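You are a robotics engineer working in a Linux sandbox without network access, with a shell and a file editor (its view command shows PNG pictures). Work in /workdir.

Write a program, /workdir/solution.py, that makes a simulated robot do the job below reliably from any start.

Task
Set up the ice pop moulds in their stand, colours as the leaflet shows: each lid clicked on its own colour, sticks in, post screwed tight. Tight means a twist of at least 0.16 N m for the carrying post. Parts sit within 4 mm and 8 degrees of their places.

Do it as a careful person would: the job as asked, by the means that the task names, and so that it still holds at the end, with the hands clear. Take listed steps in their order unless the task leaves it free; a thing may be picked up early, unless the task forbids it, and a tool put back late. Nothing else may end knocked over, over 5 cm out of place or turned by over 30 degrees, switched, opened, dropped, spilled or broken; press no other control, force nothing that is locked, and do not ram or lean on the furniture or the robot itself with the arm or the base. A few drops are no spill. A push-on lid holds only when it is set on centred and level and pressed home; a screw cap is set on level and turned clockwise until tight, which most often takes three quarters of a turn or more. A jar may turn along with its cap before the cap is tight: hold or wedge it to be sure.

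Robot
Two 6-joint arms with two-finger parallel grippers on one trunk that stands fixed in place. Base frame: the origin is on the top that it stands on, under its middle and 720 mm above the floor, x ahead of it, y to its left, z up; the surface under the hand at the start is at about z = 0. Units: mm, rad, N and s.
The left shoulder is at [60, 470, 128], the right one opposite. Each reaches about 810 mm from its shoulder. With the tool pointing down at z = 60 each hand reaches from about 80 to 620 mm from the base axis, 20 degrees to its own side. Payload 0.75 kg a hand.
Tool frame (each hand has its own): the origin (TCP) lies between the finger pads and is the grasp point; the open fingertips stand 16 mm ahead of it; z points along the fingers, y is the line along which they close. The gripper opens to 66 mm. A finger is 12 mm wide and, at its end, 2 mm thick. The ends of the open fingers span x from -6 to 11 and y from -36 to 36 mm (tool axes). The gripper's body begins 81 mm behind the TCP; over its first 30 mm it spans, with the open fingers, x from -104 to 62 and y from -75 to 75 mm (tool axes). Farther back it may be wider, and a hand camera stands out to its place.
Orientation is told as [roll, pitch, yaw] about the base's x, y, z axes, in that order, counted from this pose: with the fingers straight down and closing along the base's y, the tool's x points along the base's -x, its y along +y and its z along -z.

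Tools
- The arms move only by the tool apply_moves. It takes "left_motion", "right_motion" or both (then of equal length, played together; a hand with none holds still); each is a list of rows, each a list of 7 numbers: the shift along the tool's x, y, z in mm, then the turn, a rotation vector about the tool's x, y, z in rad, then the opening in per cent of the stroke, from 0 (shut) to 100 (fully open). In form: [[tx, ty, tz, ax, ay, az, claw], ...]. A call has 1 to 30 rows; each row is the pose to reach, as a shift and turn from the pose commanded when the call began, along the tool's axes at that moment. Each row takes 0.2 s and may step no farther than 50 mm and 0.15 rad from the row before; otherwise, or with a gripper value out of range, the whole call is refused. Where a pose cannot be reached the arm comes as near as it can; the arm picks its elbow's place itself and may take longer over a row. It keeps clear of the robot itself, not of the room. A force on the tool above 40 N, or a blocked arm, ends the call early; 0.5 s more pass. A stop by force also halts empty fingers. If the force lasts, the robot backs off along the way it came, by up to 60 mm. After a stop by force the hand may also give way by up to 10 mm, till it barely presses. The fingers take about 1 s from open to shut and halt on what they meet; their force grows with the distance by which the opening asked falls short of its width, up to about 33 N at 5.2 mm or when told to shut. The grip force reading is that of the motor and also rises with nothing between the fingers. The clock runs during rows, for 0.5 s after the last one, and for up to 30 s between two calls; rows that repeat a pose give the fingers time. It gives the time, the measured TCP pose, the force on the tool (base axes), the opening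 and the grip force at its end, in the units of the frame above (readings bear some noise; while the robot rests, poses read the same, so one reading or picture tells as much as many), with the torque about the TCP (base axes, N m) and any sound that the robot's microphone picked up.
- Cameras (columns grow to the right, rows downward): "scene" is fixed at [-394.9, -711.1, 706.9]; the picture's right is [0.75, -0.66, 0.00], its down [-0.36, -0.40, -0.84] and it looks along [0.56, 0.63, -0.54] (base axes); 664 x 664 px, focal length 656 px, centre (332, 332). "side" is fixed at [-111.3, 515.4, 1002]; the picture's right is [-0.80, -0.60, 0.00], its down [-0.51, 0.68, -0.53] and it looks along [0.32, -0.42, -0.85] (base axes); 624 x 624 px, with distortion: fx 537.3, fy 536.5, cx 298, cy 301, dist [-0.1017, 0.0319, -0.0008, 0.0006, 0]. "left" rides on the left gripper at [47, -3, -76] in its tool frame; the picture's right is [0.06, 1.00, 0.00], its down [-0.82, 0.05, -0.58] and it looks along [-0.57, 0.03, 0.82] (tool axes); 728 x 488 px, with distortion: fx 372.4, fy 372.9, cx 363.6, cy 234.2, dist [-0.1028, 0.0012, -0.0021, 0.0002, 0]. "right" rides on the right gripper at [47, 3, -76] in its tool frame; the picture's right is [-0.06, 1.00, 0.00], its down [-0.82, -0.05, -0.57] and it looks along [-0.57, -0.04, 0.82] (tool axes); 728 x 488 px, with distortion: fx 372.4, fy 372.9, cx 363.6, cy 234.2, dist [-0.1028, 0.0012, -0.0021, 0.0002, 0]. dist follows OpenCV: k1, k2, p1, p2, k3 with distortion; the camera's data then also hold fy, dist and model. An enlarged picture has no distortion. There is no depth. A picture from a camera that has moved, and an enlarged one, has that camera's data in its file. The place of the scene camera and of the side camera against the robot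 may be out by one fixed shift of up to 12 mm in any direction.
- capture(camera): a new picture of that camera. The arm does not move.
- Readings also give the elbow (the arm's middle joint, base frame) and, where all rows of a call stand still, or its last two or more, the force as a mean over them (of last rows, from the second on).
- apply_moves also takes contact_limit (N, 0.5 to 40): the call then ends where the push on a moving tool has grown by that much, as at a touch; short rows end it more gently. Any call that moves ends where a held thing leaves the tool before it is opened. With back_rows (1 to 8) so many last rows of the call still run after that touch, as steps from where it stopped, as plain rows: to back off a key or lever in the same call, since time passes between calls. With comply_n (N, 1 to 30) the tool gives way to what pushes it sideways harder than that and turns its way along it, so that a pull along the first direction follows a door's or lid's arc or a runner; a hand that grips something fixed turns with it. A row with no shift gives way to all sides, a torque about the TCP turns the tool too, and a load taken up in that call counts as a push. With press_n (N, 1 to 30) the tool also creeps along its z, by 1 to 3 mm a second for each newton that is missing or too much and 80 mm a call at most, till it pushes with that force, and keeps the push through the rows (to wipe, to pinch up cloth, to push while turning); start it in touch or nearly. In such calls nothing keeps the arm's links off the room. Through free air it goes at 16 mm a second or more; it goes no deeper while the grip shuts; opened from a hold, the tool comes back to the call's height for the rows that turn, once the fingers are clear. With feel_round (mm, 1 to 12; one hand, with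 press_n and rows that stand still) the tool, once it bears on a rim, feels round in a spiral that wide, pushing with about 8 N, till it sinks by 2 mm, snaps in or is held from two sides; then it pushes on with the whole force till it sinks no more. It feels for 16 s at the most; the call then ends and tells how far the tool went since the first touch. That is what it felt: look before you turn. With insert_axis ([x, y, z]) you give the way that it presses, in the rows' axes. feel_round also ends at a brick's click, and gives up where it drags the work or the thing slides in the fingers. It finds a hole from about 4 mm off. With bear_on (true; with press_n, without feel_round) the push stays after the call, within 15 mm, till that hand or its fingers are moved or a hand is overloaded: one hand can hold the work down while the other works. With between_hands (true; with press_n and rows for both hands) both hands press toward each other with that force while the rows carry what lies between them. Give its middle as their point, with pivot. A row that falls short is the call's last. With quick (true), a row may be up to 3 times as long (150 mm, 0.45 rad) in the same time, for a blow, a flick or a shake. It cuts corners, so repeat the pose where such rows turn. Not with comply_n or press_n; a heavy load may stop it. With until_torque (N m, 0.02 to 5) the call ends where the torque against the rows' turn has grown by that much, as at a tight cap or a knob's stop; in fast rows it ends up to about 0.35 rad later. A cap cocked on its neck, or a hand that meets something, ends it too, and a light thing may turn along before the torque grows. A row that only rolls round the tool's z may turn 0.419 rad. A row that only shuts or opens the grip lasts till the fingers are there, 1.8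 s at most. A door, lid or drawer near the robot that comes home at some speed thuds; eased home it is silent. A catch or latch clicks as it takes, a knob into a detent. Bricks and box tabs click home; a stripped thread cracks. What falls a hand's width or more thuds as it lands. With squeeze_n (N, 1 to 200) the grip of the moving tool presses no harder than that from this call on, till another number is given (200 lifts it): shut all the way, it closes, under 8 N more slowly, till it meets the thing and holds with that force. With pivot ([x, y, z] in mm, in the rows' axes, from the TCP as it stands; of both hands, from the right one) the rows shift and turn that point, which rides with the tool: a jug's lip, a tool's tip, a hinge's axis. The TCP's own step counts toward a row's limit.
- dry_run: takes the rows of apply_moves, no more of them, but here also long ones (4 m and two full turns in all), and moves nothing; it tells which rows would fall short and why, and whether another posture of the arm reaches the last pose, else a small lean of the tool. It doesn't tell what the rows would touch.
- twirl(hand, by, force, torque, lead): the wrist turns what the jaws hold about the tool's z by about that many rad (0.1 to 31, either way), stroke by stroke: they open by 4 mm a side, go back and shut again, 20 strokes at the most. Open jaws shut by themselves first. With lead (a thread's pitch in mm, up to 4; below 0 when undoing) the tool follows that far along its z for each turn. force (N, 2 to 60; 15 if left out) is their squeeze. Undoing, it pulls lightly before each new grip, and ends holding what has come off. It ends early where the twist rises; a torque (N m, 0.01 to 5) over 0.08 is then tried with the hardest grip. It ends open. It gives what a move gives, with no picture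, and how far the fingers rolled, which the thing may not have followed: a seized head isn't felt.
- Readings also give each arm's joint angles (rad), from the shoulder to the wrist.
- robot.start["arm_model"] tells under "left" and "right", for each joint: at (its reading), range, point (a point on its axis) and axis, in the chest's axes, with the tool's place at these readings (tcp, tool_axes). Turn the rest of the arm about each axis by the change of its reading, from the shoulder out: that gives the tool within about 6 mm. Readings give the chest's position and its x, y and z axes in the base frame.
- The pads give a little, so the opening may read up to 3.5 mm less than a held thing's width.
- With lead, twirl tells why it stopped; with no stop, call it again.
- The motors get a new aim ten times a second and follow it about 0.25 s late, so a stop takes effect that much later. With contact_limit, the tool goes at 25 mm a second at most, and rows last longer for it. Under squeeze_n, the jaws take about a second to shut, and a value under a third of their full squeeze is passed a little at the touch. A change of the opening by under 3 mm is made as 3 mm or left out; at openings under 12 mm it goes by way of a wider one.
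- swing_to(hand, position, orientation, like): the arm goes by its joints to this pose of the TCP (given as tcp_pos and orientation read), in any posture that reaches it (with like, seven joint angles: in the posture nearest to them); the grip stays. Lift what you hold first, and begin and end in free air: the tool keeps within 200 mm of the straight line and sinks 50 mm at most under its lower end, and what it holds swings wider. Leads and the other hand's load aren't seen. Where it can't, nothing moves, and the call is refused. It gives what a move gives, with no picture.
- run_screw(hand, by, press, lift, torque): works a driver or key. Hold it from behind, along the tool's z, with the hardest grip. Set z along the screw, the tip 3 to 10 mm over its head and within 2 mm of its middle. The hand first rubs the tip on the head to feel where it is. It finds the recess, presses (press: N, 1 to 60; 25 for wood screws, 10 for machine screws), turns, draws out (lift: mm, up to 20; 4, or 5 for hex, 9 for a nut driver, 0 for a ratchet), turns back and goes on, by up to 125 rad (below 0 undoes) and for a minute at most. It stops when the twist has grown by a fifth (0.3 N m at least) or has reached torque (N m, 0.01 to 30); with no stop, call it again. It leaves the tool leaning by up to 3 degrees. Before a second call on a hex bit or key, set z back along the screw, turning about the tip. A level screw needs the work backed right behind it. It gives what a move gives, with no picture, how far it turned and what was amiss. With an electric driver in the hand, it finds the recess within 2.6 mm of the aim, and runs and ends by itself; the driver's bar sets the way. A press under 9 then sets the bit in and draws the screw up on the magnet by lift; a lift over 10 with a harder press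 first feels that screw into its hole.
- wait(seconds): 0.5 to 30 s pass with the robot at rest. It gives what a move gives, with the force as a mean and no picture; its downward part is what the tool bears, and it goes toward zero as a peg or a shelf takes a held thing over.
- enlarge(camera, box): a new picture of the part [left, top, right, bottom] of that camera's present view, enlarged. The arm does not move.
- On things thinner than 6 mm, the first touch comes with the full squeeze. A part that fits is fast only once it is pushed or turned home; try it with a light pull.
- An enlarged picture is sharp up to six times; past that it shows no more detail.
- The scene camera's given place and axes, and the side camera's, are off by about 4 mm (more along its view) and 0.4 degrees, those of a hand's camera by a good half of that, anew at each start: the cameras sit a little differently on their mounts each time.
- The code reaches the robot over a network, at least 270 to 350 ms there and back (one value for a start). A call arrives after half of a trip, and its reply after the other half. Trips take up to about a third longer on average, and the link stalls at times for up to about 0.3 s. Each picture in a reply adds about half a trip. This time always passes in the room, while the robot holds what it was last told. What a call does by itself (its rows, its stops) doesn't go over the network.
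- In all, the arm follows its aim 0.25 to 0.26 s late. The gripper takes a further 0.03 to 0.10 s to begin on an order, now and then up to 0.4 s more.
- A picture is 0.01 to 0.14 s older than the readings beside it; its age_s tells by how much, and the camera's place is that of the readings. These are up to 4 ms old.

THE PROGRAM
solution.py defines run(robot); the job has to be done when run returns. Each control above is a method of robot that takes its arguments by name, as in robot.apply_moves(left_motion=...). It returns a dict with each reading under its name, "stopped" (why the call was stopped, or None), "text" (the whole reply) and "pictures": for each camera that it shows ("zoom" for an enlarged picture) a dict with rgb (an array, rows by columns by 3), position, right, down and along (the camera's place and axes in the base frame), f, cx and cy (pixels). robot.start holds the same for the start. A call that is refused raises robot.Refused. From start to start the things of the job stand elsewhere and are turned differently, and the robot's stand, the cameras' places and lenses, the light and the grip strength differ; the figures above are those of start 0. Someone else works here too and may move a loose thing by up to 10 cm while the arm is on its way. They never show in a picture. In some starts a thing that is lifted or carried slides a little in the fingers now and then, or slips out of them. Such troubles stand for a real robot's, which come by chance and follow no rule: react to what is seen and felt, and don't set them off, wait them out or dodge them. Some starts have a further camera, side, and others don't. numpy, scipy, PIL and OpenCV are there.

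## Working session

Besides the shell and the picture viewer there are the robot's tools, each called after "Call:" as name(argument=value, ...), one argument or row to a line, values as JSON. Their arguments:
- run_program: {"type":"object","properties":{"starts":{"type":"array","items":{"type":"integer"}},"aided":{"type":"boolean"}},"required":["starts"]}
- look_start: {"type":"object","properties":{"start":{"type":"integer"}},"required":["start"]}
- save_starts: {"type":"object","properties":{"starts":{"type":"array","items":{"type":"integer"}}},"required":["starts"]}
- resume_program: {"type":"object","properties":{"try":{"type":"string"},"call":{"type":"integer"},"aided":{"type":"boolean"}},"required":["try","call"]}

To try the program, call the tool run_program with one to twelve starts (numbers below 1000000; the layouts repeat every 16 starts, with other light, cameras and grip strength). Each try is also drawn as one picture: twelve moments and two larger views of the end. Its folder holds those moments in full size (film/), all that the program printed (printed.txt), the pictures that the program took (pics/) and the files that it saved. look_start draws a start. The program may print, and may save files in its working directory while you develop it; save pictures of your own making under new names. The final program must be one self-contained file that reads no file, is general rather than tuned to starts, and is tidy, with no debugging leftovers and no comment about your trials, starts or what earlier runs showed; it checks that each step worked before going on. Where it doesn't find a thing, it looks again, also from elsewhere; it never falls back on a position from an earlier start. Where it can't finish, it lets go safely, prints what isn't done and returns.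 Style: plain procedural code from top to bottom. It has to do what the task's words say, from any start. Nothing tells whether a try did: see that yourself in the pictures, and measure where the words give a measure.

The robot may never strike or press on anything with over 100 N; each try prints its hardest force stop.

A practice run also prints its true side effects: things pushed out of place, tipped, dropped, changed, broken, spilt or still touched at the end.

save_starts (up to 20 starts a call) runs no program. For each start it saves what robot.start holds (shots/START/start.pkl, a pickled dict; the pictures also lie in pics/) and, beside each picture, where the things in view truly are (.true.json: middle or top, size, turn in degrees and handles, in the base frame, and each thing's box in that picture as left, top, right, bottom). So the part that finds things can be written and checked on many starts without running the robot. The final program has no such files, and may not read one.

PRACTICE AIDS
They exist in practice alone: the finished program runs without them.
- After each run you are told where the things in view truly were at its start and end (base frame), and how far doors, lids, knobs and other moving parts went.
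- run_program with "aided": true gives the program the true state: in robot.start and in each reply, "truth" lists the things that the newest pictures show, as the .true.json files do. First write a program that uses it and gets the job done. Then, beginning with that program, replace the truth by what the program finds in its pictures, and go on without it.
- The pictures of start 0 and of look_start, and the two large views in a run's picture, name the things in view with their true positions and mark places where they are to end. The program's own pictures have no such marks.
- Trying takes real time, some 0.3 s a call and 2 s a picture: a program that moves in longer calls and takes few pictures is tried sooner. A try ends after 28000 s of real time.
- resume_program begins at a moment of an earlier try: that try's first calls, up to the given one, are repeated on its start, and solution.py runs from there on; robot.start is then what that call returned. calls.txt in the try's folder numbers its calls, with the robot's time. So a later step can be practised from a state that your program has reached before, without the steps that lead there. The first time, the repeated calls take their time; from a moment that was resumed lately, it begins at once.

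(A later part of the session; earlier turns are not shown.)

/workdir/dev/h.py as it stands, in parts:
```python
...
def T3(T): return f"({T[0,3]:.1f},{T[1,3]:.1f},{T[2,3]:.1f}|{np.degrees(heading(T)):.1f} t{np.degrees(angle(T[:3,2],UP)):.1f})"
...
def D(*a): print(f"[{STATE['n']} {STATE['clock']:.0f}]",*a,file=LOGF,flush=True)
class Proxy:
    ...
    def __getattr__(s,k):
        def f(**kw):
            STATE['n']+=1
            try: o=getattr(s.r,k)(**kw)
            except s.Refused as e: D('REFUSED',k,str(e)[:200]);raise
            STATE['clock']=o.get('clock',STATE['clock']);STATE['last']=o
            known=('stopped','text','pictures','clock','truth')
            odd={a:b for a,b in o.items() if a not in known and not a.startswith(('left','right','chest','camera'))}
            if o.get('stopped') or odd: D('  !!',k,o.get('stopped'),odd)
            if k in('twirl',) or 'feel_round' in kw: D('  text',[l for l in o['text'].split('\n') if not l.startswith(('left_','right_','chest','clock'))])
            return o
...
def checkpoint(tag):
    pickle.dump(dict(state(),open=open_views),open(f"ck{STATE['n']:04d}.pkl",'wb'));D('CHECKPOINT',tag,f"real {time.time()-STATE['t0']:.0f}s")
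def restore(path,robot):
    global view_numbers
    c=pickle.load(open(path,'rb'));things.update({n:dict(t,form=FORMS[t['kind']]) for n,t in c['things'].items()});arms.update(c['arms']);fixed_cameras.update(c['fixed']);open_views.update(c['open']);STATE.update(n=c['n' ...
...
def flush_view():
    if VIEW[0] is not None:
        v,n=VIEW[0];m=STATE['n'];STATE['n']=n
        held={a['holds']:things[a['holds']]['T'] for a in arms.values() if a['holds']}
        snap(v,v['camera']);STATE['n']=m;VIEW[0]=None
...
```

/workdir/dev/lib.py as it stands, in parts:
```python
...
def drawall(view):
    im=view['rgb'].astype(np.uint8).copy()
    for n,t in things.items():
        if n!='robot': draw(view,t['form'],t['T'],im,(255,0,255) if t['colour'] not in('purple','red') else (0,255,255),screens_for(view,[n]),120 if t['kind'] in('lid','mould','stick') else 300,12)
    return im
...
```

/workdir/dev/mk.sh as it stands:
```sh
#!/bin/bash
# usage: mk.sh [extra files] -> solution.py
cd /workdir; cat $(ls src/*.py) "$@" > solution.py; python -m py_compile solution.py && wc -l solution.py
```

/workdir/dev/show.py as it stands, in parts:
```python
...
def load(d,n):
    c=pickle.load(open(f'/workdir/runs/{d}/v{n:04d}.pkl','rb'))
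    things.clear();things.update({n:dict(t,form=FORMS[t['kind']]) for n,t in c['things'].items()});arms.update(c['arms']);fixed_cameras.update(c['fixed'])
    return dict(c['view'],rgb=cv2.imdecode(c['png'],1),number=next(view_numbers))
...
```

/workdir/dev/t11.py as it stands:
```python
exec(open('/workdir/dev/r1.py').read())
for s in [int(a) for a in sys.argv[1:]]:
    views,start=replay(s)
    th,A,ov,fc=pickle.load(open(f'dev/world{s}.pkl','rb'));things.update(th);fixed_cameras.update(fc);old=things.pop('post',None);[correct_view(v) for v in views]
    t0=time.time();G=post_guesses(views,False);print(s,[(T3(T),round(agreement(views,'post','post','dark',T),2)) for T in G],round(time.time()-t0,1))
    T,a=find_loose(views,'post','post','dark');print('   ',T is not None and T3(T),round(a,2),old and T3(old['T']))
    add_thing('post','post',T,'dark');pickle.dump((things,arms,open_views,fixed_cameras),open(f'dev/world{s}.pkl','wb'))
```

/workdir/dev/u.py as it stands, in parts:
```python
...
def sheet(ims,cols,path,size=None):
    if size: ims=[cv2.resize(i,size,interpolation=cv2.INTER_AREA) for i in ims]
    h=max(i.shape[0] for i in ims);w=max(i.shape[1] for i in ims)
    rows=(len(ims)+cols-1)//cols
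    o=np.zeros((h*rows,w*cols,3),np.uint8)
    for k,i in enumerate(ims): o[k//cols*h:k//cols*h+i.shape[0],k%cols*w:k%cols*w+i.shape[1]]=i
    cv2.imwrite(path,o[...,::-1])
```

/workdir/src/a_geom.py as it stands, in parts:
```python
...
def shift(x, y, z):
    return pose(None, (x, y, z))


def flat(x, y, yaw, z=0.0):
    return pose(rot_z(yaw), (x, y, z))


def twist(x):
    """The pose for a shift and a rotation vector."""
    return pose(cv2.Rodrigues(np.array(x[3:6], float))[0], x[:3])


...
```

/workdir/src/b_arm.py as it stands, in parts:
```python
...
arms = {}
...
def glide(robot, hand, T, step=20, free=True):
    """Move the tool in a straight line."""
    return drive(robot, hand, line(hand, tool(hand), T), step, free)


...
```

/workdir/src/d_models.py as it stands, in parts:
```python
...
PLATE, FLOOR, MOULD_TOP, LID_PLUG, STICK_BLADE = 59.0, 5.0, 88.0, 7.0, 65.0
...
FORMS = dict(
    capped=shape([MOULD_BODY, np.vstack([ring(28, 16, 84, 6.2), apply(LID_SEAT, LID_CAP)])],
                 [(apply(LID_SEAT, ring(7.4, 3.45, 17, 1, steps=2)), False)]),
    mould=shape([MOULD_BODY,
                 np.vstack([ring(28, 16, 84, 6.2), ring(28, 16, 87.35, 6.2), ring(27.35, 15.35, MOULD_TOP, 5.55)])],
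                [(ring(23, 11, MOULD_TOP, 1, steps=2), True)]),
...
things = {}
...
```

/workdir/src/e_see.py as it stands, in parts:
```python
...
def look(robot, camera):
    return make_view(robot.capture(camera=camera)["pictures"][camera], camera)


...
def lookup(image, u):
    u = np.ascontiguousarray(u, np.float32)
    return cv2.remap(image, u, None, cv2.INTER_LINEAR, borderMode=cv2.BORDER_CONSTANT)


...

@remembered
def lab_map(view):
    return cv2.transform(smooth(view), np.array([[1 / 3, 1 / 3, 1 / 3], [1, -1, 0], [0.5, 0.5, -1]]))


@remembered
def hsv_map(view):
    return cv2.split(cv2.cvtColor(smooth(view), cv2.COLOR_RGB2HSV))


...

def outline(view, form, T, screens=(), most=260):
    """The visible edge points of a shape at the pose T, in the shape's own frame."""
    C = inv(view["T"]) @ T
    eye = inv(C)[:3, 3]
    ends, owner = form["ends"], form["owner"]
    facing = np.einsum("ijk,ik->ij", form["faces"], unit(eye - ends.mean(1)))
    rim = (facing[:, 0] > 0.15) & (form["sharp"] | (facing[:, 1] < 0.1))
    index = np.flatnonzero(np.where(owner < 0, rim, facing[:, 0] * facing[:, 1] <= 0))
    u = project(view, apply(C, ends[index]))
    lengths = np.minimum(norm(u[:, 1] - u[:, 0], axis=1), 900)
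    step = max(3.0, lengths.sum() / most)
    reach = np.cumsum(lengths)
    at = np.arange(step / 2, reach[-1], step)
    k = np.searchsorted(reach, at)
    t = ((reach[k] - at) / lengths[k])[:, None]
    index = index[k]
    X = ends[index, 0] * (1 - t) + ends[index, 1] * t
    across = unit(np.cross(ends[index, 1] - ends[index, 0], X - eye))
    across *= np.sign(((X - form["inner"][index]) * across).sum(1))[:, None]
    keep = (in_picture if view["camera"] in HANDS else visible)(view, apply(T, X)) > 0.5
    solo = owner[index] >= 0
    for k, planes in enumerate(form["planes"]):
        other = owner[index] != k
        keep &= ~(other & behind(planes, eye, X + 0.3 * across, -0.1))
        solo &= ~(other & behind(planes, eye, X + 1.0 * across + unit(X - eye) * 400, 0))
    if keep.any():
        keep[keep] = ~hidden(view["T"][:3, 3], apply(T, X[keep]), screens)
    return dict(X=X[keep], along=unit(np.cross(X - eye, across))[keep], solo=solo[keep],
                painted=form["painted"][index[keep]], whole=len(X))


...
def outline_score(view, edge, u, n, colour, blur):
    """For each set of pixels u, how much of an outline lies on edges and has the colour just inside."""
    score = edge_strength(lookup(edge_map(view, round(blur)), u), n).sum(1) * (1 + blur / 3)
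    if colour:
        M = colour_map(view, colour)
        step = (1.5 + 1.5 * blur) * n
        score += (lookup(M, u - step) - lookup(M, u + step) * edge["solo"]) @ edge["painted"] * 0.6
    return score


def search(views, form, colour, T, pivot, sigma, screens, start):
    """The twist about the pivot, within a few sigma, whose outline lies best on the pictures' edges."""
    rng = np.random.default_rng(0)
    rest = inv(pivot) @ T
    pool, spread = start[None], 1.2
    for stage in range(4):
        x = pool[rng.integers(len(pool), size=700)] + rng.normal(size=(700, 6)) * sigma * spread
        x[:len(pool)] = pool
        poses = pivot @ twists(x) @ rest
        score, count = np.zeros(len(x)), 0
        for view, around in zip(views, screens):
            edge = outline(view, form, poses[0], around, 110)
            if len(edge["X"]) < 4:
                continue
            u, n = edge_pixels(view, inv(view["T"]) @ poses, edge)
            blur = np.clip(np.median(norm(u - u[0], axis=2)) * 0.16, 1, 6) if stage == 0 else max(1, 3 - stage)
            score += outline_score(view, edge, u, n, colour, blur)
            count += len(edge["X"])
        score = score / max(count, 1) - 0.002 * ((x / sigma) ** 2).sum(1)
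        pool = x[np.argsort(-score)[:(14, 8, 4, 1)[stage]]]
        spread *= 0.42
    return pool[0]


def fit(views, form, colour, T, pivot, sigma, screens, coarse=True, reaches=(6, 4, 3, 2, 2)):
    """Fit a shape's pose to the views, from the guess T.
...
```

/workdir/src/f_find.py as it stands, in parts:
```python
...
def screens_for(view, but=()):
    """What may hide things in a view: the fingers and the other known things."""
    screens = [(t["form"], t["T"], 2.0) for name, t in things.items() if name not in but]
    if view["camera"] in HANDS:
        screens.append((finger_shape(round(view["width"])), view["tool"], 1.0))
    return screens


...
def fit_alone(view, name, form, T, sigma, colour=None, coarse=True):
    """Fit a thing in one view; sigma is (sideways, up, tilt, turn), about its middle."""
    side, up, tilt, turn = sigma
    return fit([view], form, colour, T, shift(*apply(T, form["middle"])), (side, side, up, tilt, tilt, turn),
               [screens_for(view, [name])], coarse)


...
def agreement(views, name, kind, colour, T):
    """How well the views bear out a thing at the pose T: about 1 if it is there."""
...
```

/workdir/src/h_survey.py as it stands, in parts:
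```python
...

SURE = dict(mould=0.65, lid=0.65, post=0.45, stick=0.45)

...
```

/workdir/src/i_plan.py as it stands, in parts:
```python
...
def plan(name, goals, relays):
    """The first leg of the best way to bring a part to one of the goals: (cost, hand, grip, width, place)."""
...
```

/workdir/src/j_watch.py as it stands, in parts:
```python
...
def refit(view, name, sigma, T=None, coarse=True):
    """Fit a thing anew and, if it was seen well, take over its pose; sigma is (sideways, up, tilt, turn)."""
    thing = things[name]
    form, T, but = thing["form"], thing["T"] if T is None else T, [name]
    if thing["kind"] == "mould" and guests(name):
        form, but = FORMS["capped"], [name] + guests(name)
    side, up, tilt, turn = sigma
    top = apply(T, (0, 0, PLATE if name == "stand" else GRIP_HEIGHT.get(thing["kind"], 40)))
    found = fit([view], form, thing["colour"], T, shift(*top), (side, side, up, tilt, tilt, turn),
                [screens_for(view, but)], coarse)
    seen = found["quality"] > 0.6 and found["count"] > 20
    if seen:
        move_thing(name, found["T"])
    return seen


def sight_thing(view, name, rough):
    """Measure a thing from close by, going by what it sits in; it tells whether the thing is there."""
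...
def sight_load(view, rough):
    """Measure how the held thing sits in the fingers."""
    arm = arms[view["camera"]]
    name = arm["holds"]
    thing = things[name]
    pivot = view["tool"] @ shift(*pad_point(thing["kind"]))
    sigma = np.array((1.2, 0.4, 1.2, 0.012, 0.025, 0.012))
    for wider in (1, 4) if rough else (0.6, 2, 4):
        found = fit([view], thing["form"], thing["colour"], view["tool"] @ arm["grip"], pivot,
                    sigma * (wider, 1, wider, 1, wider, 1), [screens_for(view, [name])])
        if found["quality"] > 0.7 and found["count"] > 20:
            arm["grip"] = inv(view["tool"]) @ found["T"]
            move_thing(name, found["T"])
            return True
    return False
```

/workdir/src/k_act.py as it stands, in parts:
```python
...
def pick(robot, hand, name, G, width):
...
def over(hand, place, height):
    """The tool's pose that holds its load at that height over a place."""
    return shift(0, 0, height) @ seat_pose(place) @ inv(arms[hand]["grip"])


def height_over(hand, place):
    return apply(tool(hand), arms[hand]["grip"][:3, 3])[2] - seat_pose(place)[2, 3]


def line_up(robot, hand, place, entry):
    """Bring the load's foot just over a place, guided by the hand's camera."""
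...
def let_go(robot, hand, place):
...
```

View /workdir/v/a.png

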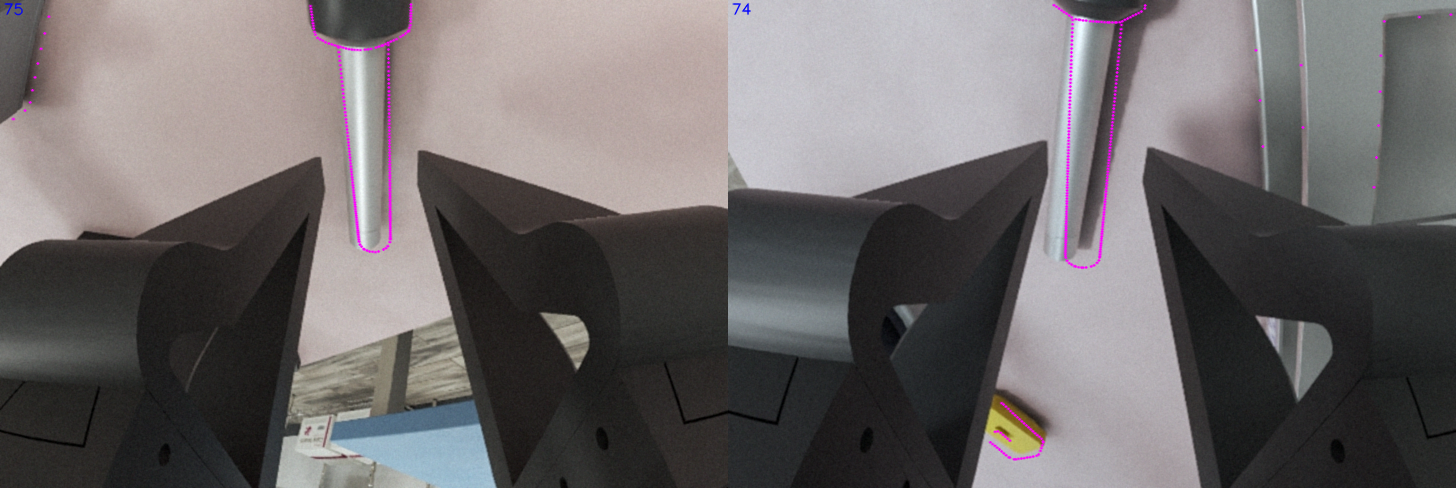

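```bash
cd /workdir; cat > dev/t13.py <<'E'
exec(open('/workdir/dev/show.py').read())
ims=[]
for d,n in (('013_start0',75),('013_start3',74)):
    v=load(d,n);L=lab_map(v);c=L[...,1]/(L[...,0]+25);c2=L[...,2]/(L[...,0]+25)
    for a in (v['rgb'],np.dstack([np.clip(128+c*900,0,255)]*3).astype(np.uint8),np.dstack([np.clip(128+c2*900,0,255)]*3).astype(np.uint8)): ims.append(cv2.resize(a[:290,280:480],None,fx=1.4,fy=1.4))
    print((c[100,325:410:4]*100).round().astype(int),L[100,325:410:4,0].astype(int))
sheet(ims,6,'v/a.png')
E
python dev/t13.py
```

```text
[ 8  9  8  9  6  0 -2 -2 -2 -2 -2 -1  0  3  7  9  9 11 12  9  9  9] [153 147 148 144 142 169 185 191 226 223 183 155 148 144 137  78  93 117 130 137 142 146]
[ 3  2 -1 -4 -6 -6 -5 -6 -4 -3  0  4  7  7  8  7 10  8  8  6  4  4] [175 168 171 206 221 215 187 158 134 129 129 123 107  53  63  71  83  91  99 149 168 169]
```

View /workdir/v/a.png

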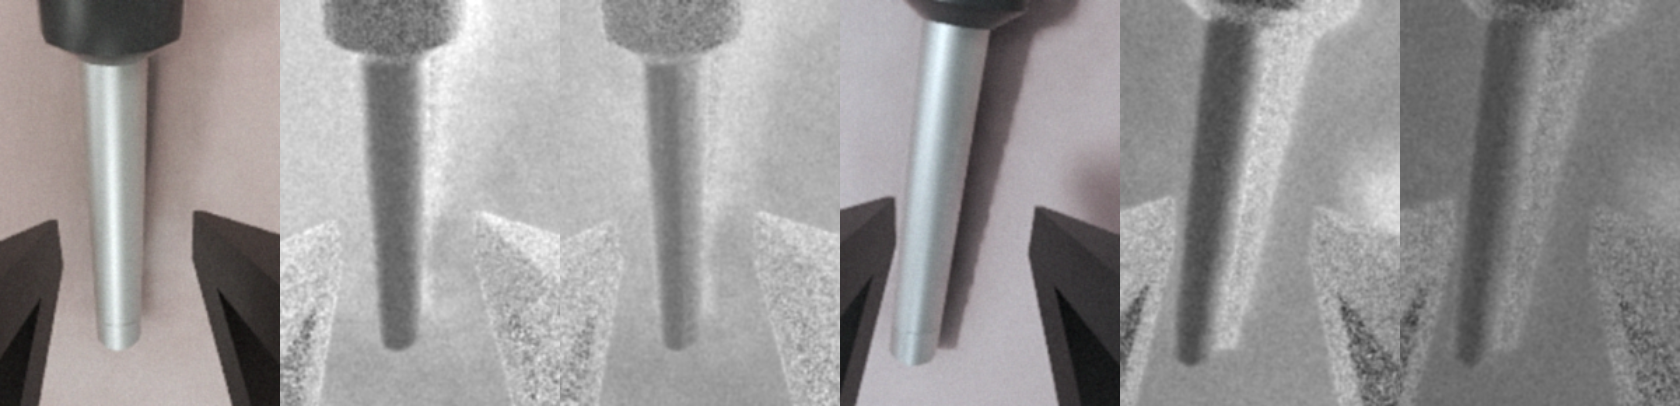

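```bash
cd /workdir; python - <<'E'
p='src/e_see.py';s=open(p).read()
s=s.replace('''@remembered
def hsv_map''','''@remembered
def warmth_map(view):
    """How much redder than green each pixel is, whether lit or shaded."""
    lab = lab_map(view)
    return cv2.blur(lab[..., 1] / (lab[..., 0] + 25), (3, 3))


@remembered
def hsv_map''')
s=s.replace('''painted=form["painted"][index[keep]], whole=len(X))''','''painted=form["painted"][index[keep]], scale=view["f"][0] / norm(X - eye, axis=1)[keep], whole=len(X))''')
s=s.replace('''@ edge["painted"] * 0.6
''','''@ edge["painted"] * 0.6
    if colour == "dark":
        W = warmth_map(view)
        contrast = lookup(W, u + 3 * n) - lookup(W, u - 5 * edge["scale"][:, None] * n)
        score += np.clip(contrast / 0.06, -1, 1) @ ~edge["painted"] * 0.6
''')
open(p,'w').write(s)
p='src/j_watch.py';s=open(p).read()
s=s.replace('''found["quality"] > 0.6 and found["count"] > 20''','''found["quality"] > (0.4 if name == "post" else 0.6) and found["count"] > 20''').replace('''found["quality"] > 0.7 and found["count"] > 20''','''found["quality"] > (0.4 if name == "post" else 0.7) and found["count"] > 20''')
open(p,'w').write(s)
p='dev/h.py';s=open(p).read()
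s=s.replace("'clock','truth')","'clock','truth','taken')");open(p,'w').write(s)
E
cat > dev/t13.py <<'E'
exec(open('/workdir/dev/show.py').read())
ims=[]
for d,n in (('013_start0',75),('013_start3',74)):
    v=load(d,n);T=things['post']['T'];print(T3(T))
    for k in range(4):
        U=T@twist(np.random.default_rng(k).normal(size=6)*[0,3,3,.05,0,0]*(k>0))
        f=fit_alone(v,'post',FORMS['post'],U,(6,3,.025,.12),'dark');print('  ',T3(f['T']),round(f['quality'],2),round(agreement([v],'post','post','dark',f['T']),2))
    things['post']['T']=f['T'];ims.append(cv2.resize(drawall(v)[:290,280:480],None,fx=2,fy=2))
sheet(ims,6,'v/a.png')
E
python dev/t13.py;(python dev/t11.py 0 3 4 12 > /tmp/a.txt 2>&1 & python dev/t11.py 5 7 10; wait; cat /tmp/a.txt)| sed 's/np.float32//g'
```

```text
(269.5,-492.0,8.2|117.2 t86.1)
   (267.4,-487.2,9.1|115.9 t86.3) 0.87 0.98
   (267.4,-487.2,9.1|114.5 t86.2) 0.87 0.98
   (267.8,-487.0,9.4|113.4 t86.0) 0.88 0.98
   (266.5,-487.8,8.2|114.7 t86.2) 0.86 0.94
(127.2,2.9,7.4|141.6 t86.1)
   (117.2,7.8,6.7|136.5 t86.1) 0.98 0.94
   (117.2,7.9,6.7|135.3 t85.9) 0.98 0.94
   (117.2,7.9,6.8|134.5 t85.8) 0.98 0.94
   (114.9,8.3,-11.0|137.4 t86.3) 0.91 1.03
5 [('(-13.0,-82.0,7.8|-11.9 t86.1)', (0.97)), ('(105.2,-537.8,7.8|144.1 t86.1)', (0.41)), ('(33.7,-475.9,7.8|66.1 t86.1)', (0.41)), ('(239.0,-208.0,7.8|-11.9 t86.1)', (0.37))] 7.8
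    (-5.5,-85.0,8.0|-17.8 t86.1) 0.93 (-5.5,-85.0,8.0|-17.8 t86.1)
7 [('(119.0,-76.0,7.8|-11.9 t86.1)', (0.98)), ('(231.2,-267.8,7.8|144.1 t86.1)', (0.37)), ('(207.4,-114.8,7.8|12.1 t86.1)', (0.38)), ('(-71.8,427.7,7.8|48.1 t86.1)', (0.31))] 6.6
    (122.7,-74.8,7.6|-14.9 t86.1) 0.93 (119.9,-76.9,2.2|-34.3 t84.5)
10 [('(516.4,-405.9,7.8|-143.9 t86.1)', (1.07)), ('(234.4,-207.1,7.8|0.1 t86.1)', (0.36)), ('(231.2,-363.8,7.8|144.1 t86.1)', (0.33)), ('(378.6,602.4,7.8|-119.9 t86.1)', (0.31))] 9.9
    (517.7,-409.5,8.0|-145.4 t86.1) 0.97 (517.7,-409.5,8.0|-145.3 t86.1)
0 [('(266.7,-483.2,7.8|114.1 t86.1)', (0.94)), ('(257.0,-160.0,7.8|-11.9 t86.1)', (0.37)), ('(65.0,-581.3,7.8|120.1 t86.1)', (0.52)), ('(39.1,-467.6,7.8|90.1 t86.1)', (0.44))] 7.6
    (269.3,-491.1,7.8|117.2 t86.1) 1.05 (269.4,-491.1,7.7|117.3 t86.2)
3 [('(113.9,11.4,7.8|132.1 t86.1)', (0.86)), ('(160.0,611.0,7.8|78.1 t86.1)', (0.38)), ('(269.6,-228.0,7.8|-5.9 t86.1)', (0.28)), ('(272.4,-372.6,7.8|150.1 t86.1)', (0.46))] 10.3
    (119.4,3.8,7.9|138.6 t86.1) 0.96 (123.2,2.9,7.4|140.9 t86.1)
4 [('(474.1,-59.4,7.8|-47.9 t86.1)', (1.02)), ('(230.4,-366.6,7.8|150.1 t86.1)', (0.34)), ('(227.6,-204.0,7.8|-5.9 t86.1)', (0.41)), ('(650.7,-628.6,7.8|-107.9 t86.1)', (0.48))] 8.2
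    (471.9,-54.0,8.1|-45.5 t86.4) 1.04 (475.9,-56.4,7.8|-48.4 t86.2)
12 [('(366.3,-304.7,7.8|-161.9 t86.1)', (0.91)), ('(-12.6,-368.4,7.8|60.1 t86.1)', (0.3)), ('(-12.0,527.6,7.8|84.1 t86.1)', (0.53)), ('(49.4,-490.4,7.8|96.1 t86.1)', (0.46))] 5.0
    (370.7,-299.8,7.6|-157.9 t86.5) 0.97 (370.7,-299.8,7.6|-157.9 t86.5)
```

View /workdir/v/a.png

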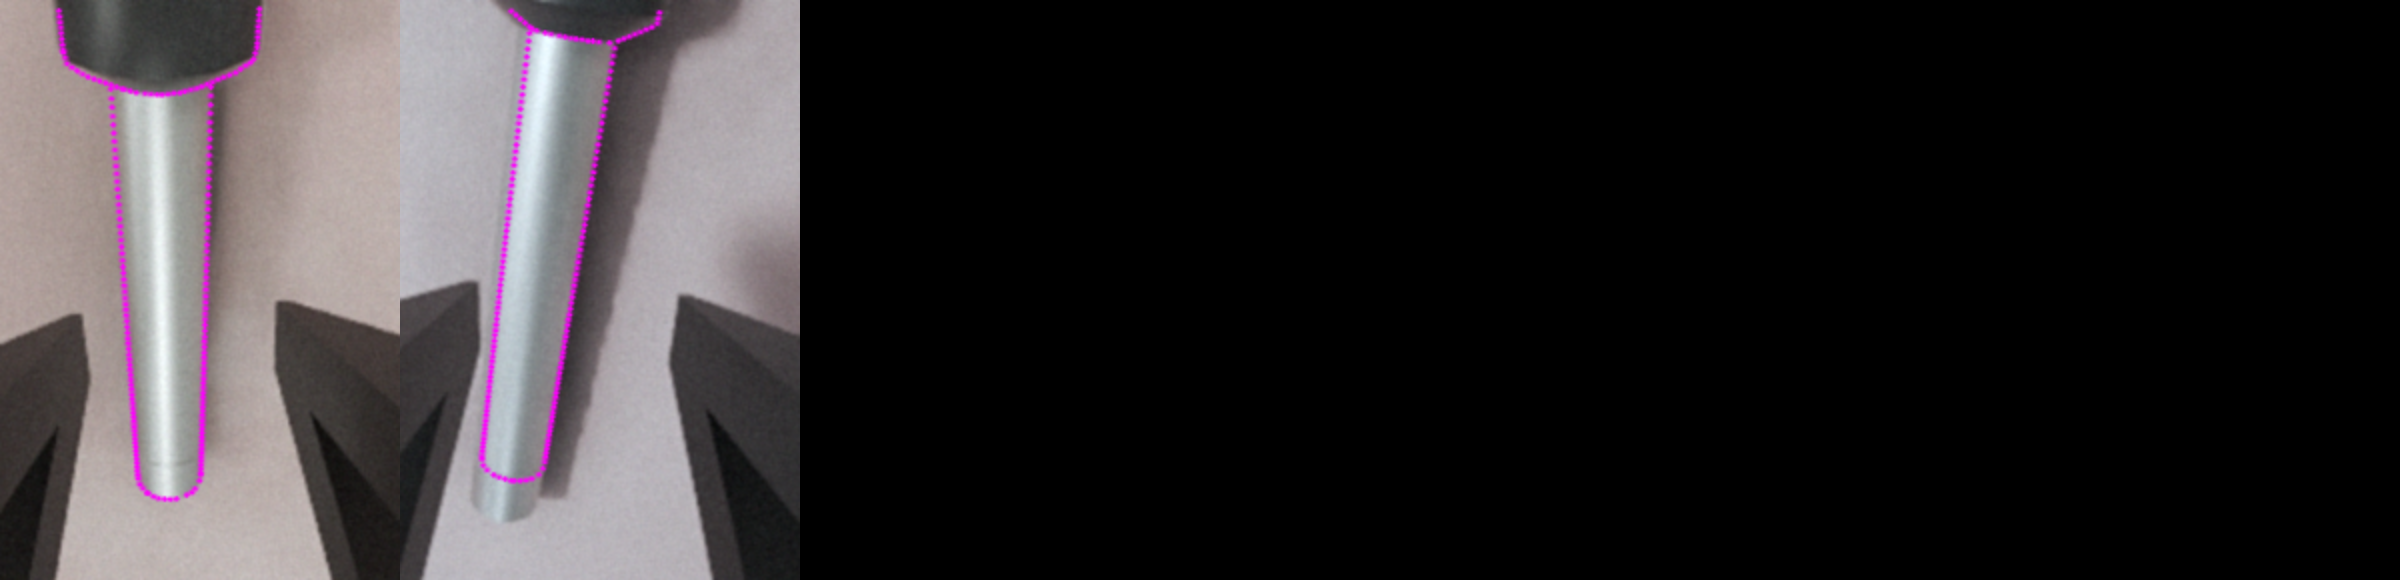

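```bash
cd /workdir; sed -i 's|score = score / max(count, 1) - 0.002 \* ((x / sigma) \*\* 2).sum(1)|score = score / max(count, 1) - (0.002 * (x / sigma) ** 2 + 0.0004 * (x / sigma) ** 4).sum(1)|' src/e_see.py; sed -i 's/post=0.45, stick/post=0.65, stick/' src/h_survey.py; python dev/t13.py | tail -5; ls runs/013_start0/ | head -20 | tr '\n' ' '; sed -n '68,72p' runs/013_start0/calls.txt
cat > dev/exp8.py <<'E'
def run(robot):
    robot=Proxy(robot)
    restore('/workdir/runs/013_start0/ck0070.pkl',robot);STATE['fits']=1
    c,hand,G,w,place=plan('post',[('stand',flat(0,0,y,PLATE)) for y in np.radians(np.arange(0,360,15))],[])
    pick(robot,hand,'post',G,w);checkpoint('picked')
    line_up(robot,hand,place,12);checkpoint('lined')
    for h in (11,9,7,5,3,1,-1):
        r=glide(robot,hand,over(hand,place,h),free=False);D('down',h,round(height_over(hand,place),1),arms[hand]['force'])
        if height_over(hand,place)>h+3 or r['stopped']: break
    sight_load(look(robot,hand),False);checkpoint('down')
    let_go(robot,hand,place)
    sight_thing(look(robot,hand),'stand',False);flush_view()
    look(robot,'scene');flush_view();checkpoint('released')
E
dev/mk.sh dev/h.py dev/exp8.py
```

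```text
(127.2,2.9,7.4|141.6 t86.1)
   (117.2,7.8,6.7|136.6 t86.1) 0.98 0.94
   (117.2,7.9,6.7|135.2 t85.9) 0.98 0.94
   (117.2,7.9,6.8|134.5 t85.8) 0.98 0.94
   (117.2,7.8,6.7|136.3 t86.1) 0.98 0.94
calls.txt ck0070.pkl dev.txt film film.png pics printed.txt s0008.jpg s0009.jpg s0013.jpg s0017.jpg s0020.jpg s0023.jpg s0026.jpg s0031.jpg s0034.jpg s0038.jpg s0041.jpg s0044.jpg s0046.jpg 68 194.1 s apply_moves
69 197.2 s apply_moves
70 197.5 s capture
71 229.4 s apply_moves
72 232.3 s apply_moves
1677 solution.py
```

Call:
resume_program(
  try="013_start0",
  call=70,
)

```text
start 0: the program crashed; ended at 239 s after 14 calls; force stops 0; side effects: pop post is still touched; picture: runs/014_start0/film.png
truly, at the start (base frame, mm): red mould middle [398.0, 266.0, 44.0], turned -159.0 degrees; pop stick middle [248.0, -193.0, 61.0], turned -90.0 degrees; orange mould middle [404.0, 80.0, 44.0], turned 138.0 degrees; pop stick middle [247.0, -238.0, 61.0], turned -90.0 degrees; yellow mould middle [124.0, 104.0, 44.0], turned 21.0 degrees; pop stick middle [247.0, -283.0, 61.0], turned -90.0 degrees; green mould middle [42.0, 201.0, 44.0], turned -144.0 degrees; pop stick middle [204.0, -192.0, 61.0], turned -90.0 degrees; blue mould middle [167.0, 277.0, 44.0], turned -99.0 degrees; pop stick middle [203.0, -237.0, 61.0], turned -90.0 degrees; purple mould middle [478.0, 407.0, 44.0], turned -164.0 degrees; pop stick middle [203.0, -282.0, 61.0], turned -90.0 degrees; red lid middle [87.0, -20.0, 9.0], turned -76.0 degrees; orange lid middle [459.0, -351.0, 9.0], turned -86.0 degrees; yellow lid middle [407.0, -13.0, 9.0], turned 176.0 degrees; green lid middle [476.0, -250.0, 9.0], turned -59.0 degrees
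truly, at the end (base frame, mm): red mould middle [398.0, 266.0, 44.0], turned -159.0 degrees; pop stick middle [248.0, -193.0, 61.0], turned -90.0 degrees; orange mould middle [404.0, 80.0, 44.0], turned 138.0 degrees; pop stick middle [247.0, -238.0, 61.0], turned -90.0 degrees; yellow mould middle [124.0, 104.0, 44.0], turned 21.0 degrees; pop stick middle [247.0, -283.0, 61.0], turned -90.0 degrees; green mould middle [42.0, 201.0, 44.0], turned -144.0 degrees; pop stick middle [204.0, -192.0, 61.0], turned -90.0 degrees; blue mould middle [167.0, 277.0, 44.0], turned -99.0 degrees; pop stick middle [203.0, -237.0, 61.0], turned -90.0 degrees; purple mould middle [478.0, 407.0, 44.0], turned -164.0 degrees; pop stick middle [203.0, -282.0, 61.0], turned -90.0 degrees; red lid middle [87.0, -20.0, 9.0], turned -76.0 degrees; orange lid middle [459.0, -351.0, 9.0], turned -86.0 degrees; yellow lid middle [407.0, -13.0, 9.0], turned 176.0 degrees; green lid middle [476.0, -250.0, 9.0], turned -59.0 degrees
Traceback (most recent call last):
  File "solution.py", line 1670, in run
    line_up(robot,hand,place,12);checkpoint('lined')
    ~~~~~~~^^^^^^^^^^^^^^^^^^^^^
  File "solution.py", line 1640, in g
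    try: o=f(*a,**k)
           ~^^^^^^^^
  File "solution.py", line 1582, in line_up
    raise Failed("the %s is not where it was" % place[0])
<run_path>.Failed: the stand is not where it was
```

```bash
cd /workdir; cat runs/014_start0/dev.txt | cut -c1-200; python dev/show.py 014_start0:l2
```

```text
[70 0] plan post (269.5,-492.0,8.2|117.2 t86.1) 3.4 right y76 stand (274.6,68.3,59.0|29.4 t0.0)
[70 0] pick
[75 214]     fit post q0.88 n153 seen0.67 [0.2 2.8 1.4] [ 0.2  0.  -2.4]
[77 217]     fit post q0.88 n147 seen0.64 [0.3 0.4 0.2] [-0.5 -1.7 -0.4]
[77 217]   settle [-0.2 -0.7  0.1] F [-5.6  0.2 -2.2]
[78 219]   jaws right 0 -> 14.7 32.8
[79 221] CHECKPOINT picked real 75s
[79 221] line_up
[84 238]     fit post q0.86 n123 seen0.55 [-0.  -0.  -0.6] [-0.2 -0.2  0.3]
[84 238]   load True [-61.2  -0.3  25.6] axis [ 55.5   0.3 -14.4]
[84 238]     fit stand q0.88 n7 seen0.03 [ 0.  -0.6 -2.4] [0.  0.1 0.4]
[84 238] FAILED in line_up the stand is not where it was
```

View /workdir/v/a.png

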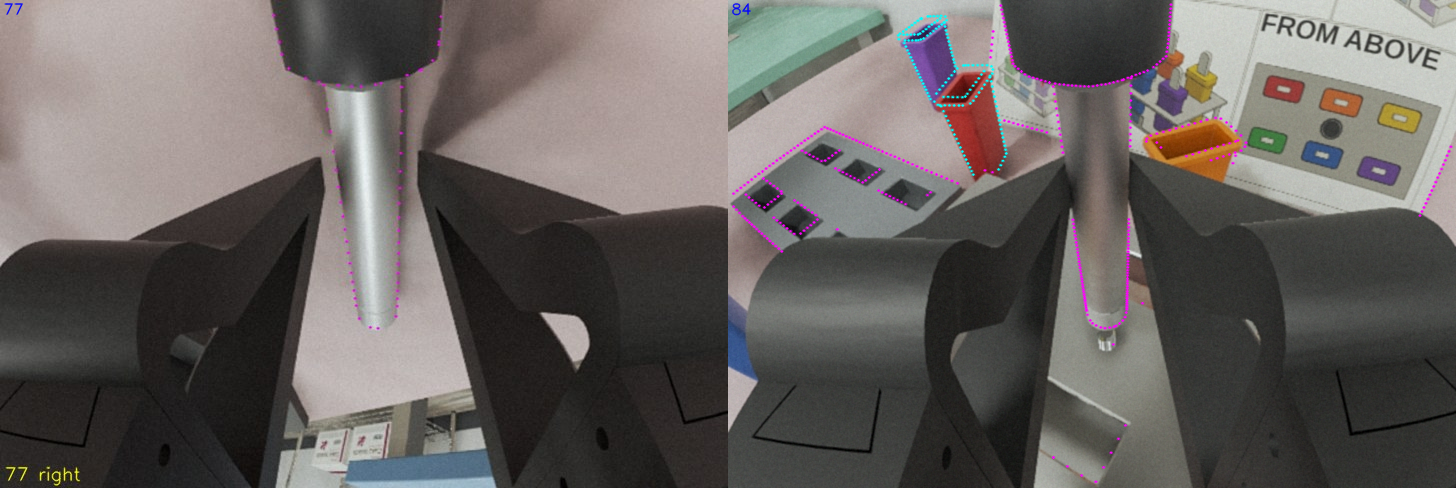

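```bash
cd /workdir; python - <<'E'
p='src/e_see.py';s=open(p).read()
s=s.replace('def outline(view, form, T, screens=(), most=260):','def outline(view, form, T, screens=(), most=260, share=1.0):')
s=s.replace('step = max(3.0, lengths.sum() / most)','step = max(3.0, share * lengths.sum() / most)')
s=s.replace('''    return dict(X=X[keep], along''','''    if share == 1 and step > 4 and keep.mean() < 0.4:
        return outline(view, form, T, screens, most, keep.mean() + 0.02)
    return dict(X=X[keep], along''')
open(p,'w').write(s)
E
cat > dev/t13.py <<'E'
exec(open('/workdir/dev/show.py').read())
v=load('014_start0',84);sight_load(v,True);T=things['stand']['T'];print(T3(T))
for k in range(5):
    U=T@twist(np.random.default_rng(k).normal(size=6)*[2,2,1,0,0,.01]*(k>0))
    f=fit([v],FORMS['stand'],None,U,U@shift(0,0,59),(5,5,3,.015,.015,.025),[screens_for(v,['stand'])]);print('  ',T3(f['T']@shift(0,0,65)),round(f['quality'],2),f['count'],np.sqrt(np.diag(inv(f['info']+np.diag(np.array((5,5,3,.015,.015,.025))**-2.)))))
things['stand']['T']=f['T'];sheet([cv2.resize(drawall(v)[230:,260:500],None,fx=3,fy=3)],1,'v/a.png')
E
python dev/t13.py; dev/mk.sh dev/h.py dev/exp8.py
```

```text
(274.6,68.3,0.0|89.4 t0.0)
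   (273.5,67.1,65.2|89.3 t0.8) 0.92 57 [0.12 0.09 0.58 0.01 0.01 0.  ]
   (273.5,67.1,65.3|89.4 t0.9) 0.88 53 [0.12 0.1  0.59 0.01 0.01 0.  ]
   (273.5,67.1,65.2|89.3 t0.8) 0.88 53 [0.12 0.09 0.58 0.01 0.01 0.  ]
   (274.7,67.7,62.8|89.8 t0.5) 0.9 57 [0.11 0.09 0.55 0.01 0.   0.  ]
   (274.7,67.7,62.7|89.8 t0.4) 0.94 60 [0.11 0.09 0.58 0.01 0.01 0.  ]
1679 solution.py
```

View /workdir/v/a.png

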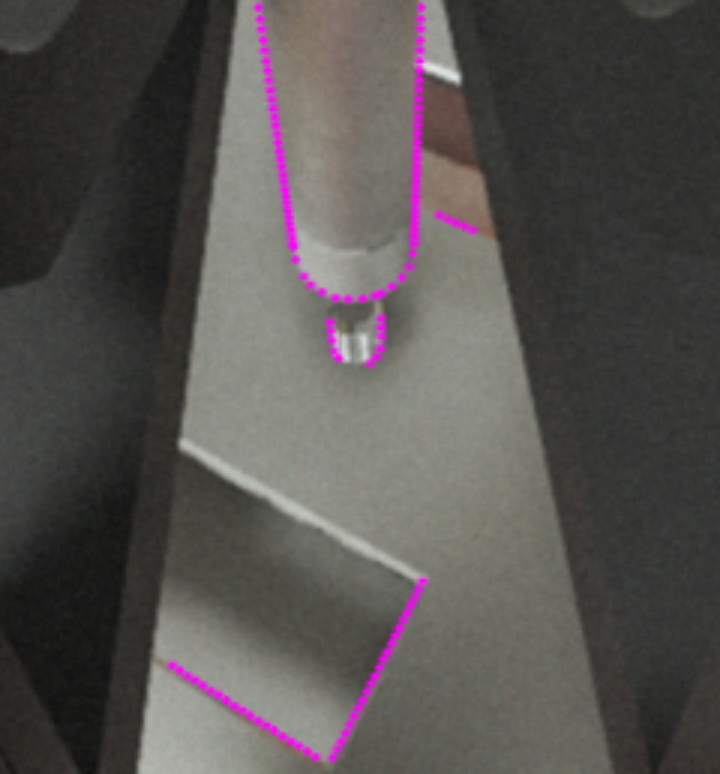

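Call:
resume_program(
  try="013_start0",
  call=70,
)

```text
start 0: the program ran to its end; ended at 263 s after 29 calls; force stops 0; side effects: none; picture: runs/015_start0/film.png
truly, at the start (base frame, mm): red mould middle [398.0, 266.0, 44.0], turned -159.0 degrees; pop stick middle [248.0, -193.0, 61.0], turned -90.0 degrees; orange mould middle [404.0, 80.0, 44.0], turned 138.0 degrees; pop stick middle [247.0, -238.0, 61.0], turned -90.0 degrees; yellow mould middle [124.0, 104.0, 44.0], turned 21.0 degrees; pop stick middle [247.0, -283.0, 61.0], turned -90.0 degrees; green mould middle [42.0, 201.0, 44.0], turned -144.0 degrees; pop stick middle [204.0, -192.0, 61.0], turned -90.0 degrees; blue mould middle [167.0, 277.0, 44.0], turned -99.0 degrees; pop stick middle [203.0, -237.0, 61.0], turned -90.0 degrees; purple mould middle [478.0, 407.0, 44.0], turned -164.0 degrees; pop stick middle [203.0, -282.0, 61.0], turned -90.0 degrees; red lid middle [87.0, -20.0, 9.0], turned -76.0 degrees; orange lid middle [459.0, -351.0, 9.0], turned -86.0 degrees; yellow lid middle [407.0, -13.0, 9.0], turned 176.0 degrees; green lid middle [476.0, -250.0, 9.0], turned -59.0 degrees
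truly, at the end (base frame, mm): red mould middle [398.0, 266.0, 44.0], turned -159.0 degrees; pop stick middle [248.0, -193.0, 61.0], turned -90.0 degrees; orange mould middle [404.0, 80.0, 44.0], turned 138.0 degrees; pop stick middle [247.0, -238.0, 61.0], turned -90.0 degrees; yellow mould middle [124.0, 104.0, 44.0], turned 21.0 degrees; pop stick middle [247.0, -283.0, 61.0], turned -90.0 degrees; green mould middle [42.0, 201.0, 44.0], turned -144.0 degrees; pop stick middle [204.0, -192.0, 61.0], turned -90.0 degrees; blue mould middle [167.0, 277.0, 44.0], turned -99.0 degrees; pop stick middle [203.0, -237.0, 61.0], turned -90.0 degrees; purple mould middle [478.0, 407.0, 44.0], turned -164.0 degrees; pop stick middle [203.0, -282.0, 61.0], turned -90.0 degrees; red lid middle [87.0, -20.0, 9.0], turned -76.0 degrees; orange lid middle [459.0, -351.0, 9.0], turned -86.0 degrees; yellow lid middle [407.0, -13.0, 9.0], turned 176.0 degrees; green lid middle [476.0, -250.0, 9.0], turned -59.0 degrees
```

```bash
cd /workdir; tail -n +8 runs/015_start0/dev.txt | cut -c1-200; python dev/show.py 015_start0:l4 -c 2 -s 0.9
```

```text
[80 224] line_up
[85 241]     fit post q0.85 n123 seen0.56 [ 0.1  0.  -1. ] [-0.3  0.2  0.2]
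[85 241]   load True [-62.   -0.1  24.6] axis [ 55.6   0.1 -14. ]
[85 241]     fit stand q0.96 n53 seen0.03 [ 0.3 -0.3 -1.6] [0.4 0.5 0.3]
[86 244]   settle [0.  0.1 0.5] F [-0.2  1.4 -0.5]
[87 244]     fit post q0.80 n117 seen0.56 [ 0.2 -0.  -0.1] [-0.3 -0.2  0. ]
[87 244]   load True [-61.9  -0.1  24.3] axis [ 55.6   0.1 -13.8]
[87 244]     fit stand q0.96 n74 seen0.04 [ 0.5 -0.4 -1.6] [-0.1  0.2  0. ]
[91 252]   settle [-0.1 -0.6 -1.3] F [-0.5 -0.3 -3.6]
[91 252] CHECKPOINT lined real 27s
[92 254] down 11 12.6 [-0.5  1.2 -1.5]
[93 255] down 9 10.4 [-2.2 -0.3  0.1]
[94 257] down 7 10.4 [-3.2 -1.2  2.2]
[95 257]     fit post q0.80 n115 seen0.55 [-0.2  0.  -1.6] [-0.8  0.4 -0.2]
[95 257]   load True [-62.    0.4  23.2] axis [ 55.5  -0.3 -14.3]
[95 257] CHECKPOINT down real 31s
[95 257] let_go
[96 259]   jaws right 27.2 -> 26.7 0.1
[98 261]     fit stand q0.93 n225 seen0.20 [-0.8 -0.9 -0. ] [-0.6  0.5 -0. ]
[99 261] CHECKPOINT released real 35s
```

View /workdir/v/a.png

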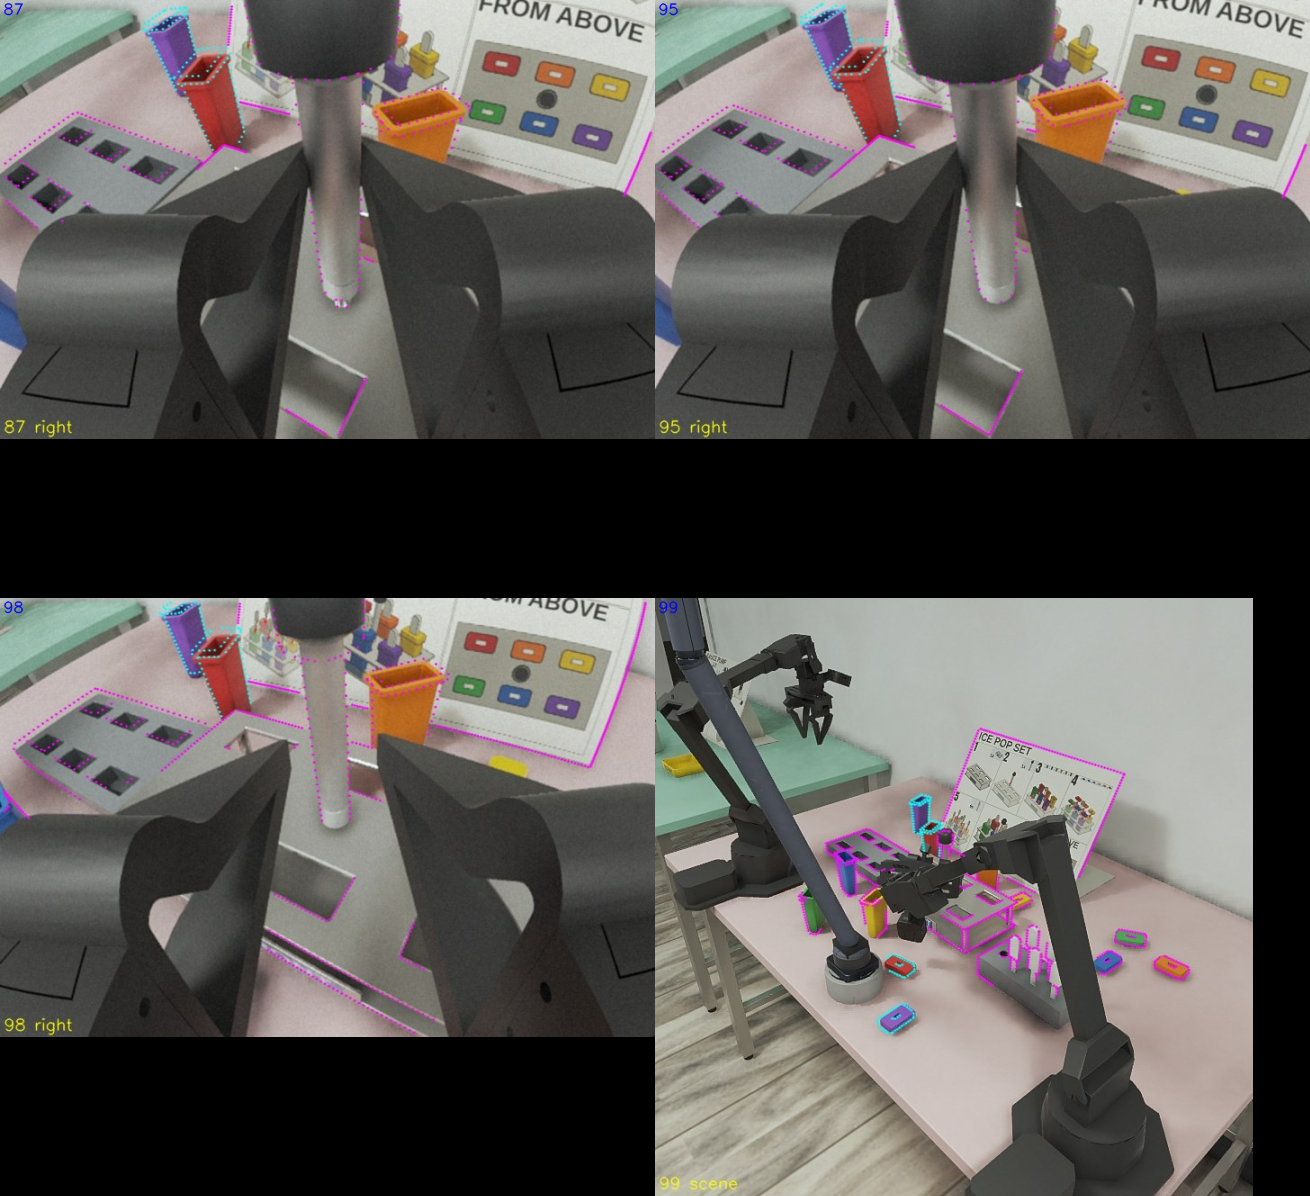

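```bash
cd /workdir; cat > dev/t13.py <<'E'
exec(open('/workdir/dev/show.py').read())
v=load('015_start0',98);sight_thing(v,'stand',False);T=things['post']['T']@shift(0,0,7)
f=fit([v],FORMS['post'],'dark',T,T,(.5,.5,5,.02,.02,.025),[screens_for(v,['post','stand'])]);print(T3(inv(things['stand']['T'])@f['T']),f['quality'])
things['post']['T']=f['T'];sheet([cv2.resize(i[:290,300:450],None,fx=3,fy=3,interpolation=cv2.INTER_CUBIC) for i in (v['rgb'],drawall(v))],2,'v/a.png')
E
python dev/t13.py
```

```text
(-0.0,0.4,65.1|-60.2 t0.3) 0.8444444444444444
```

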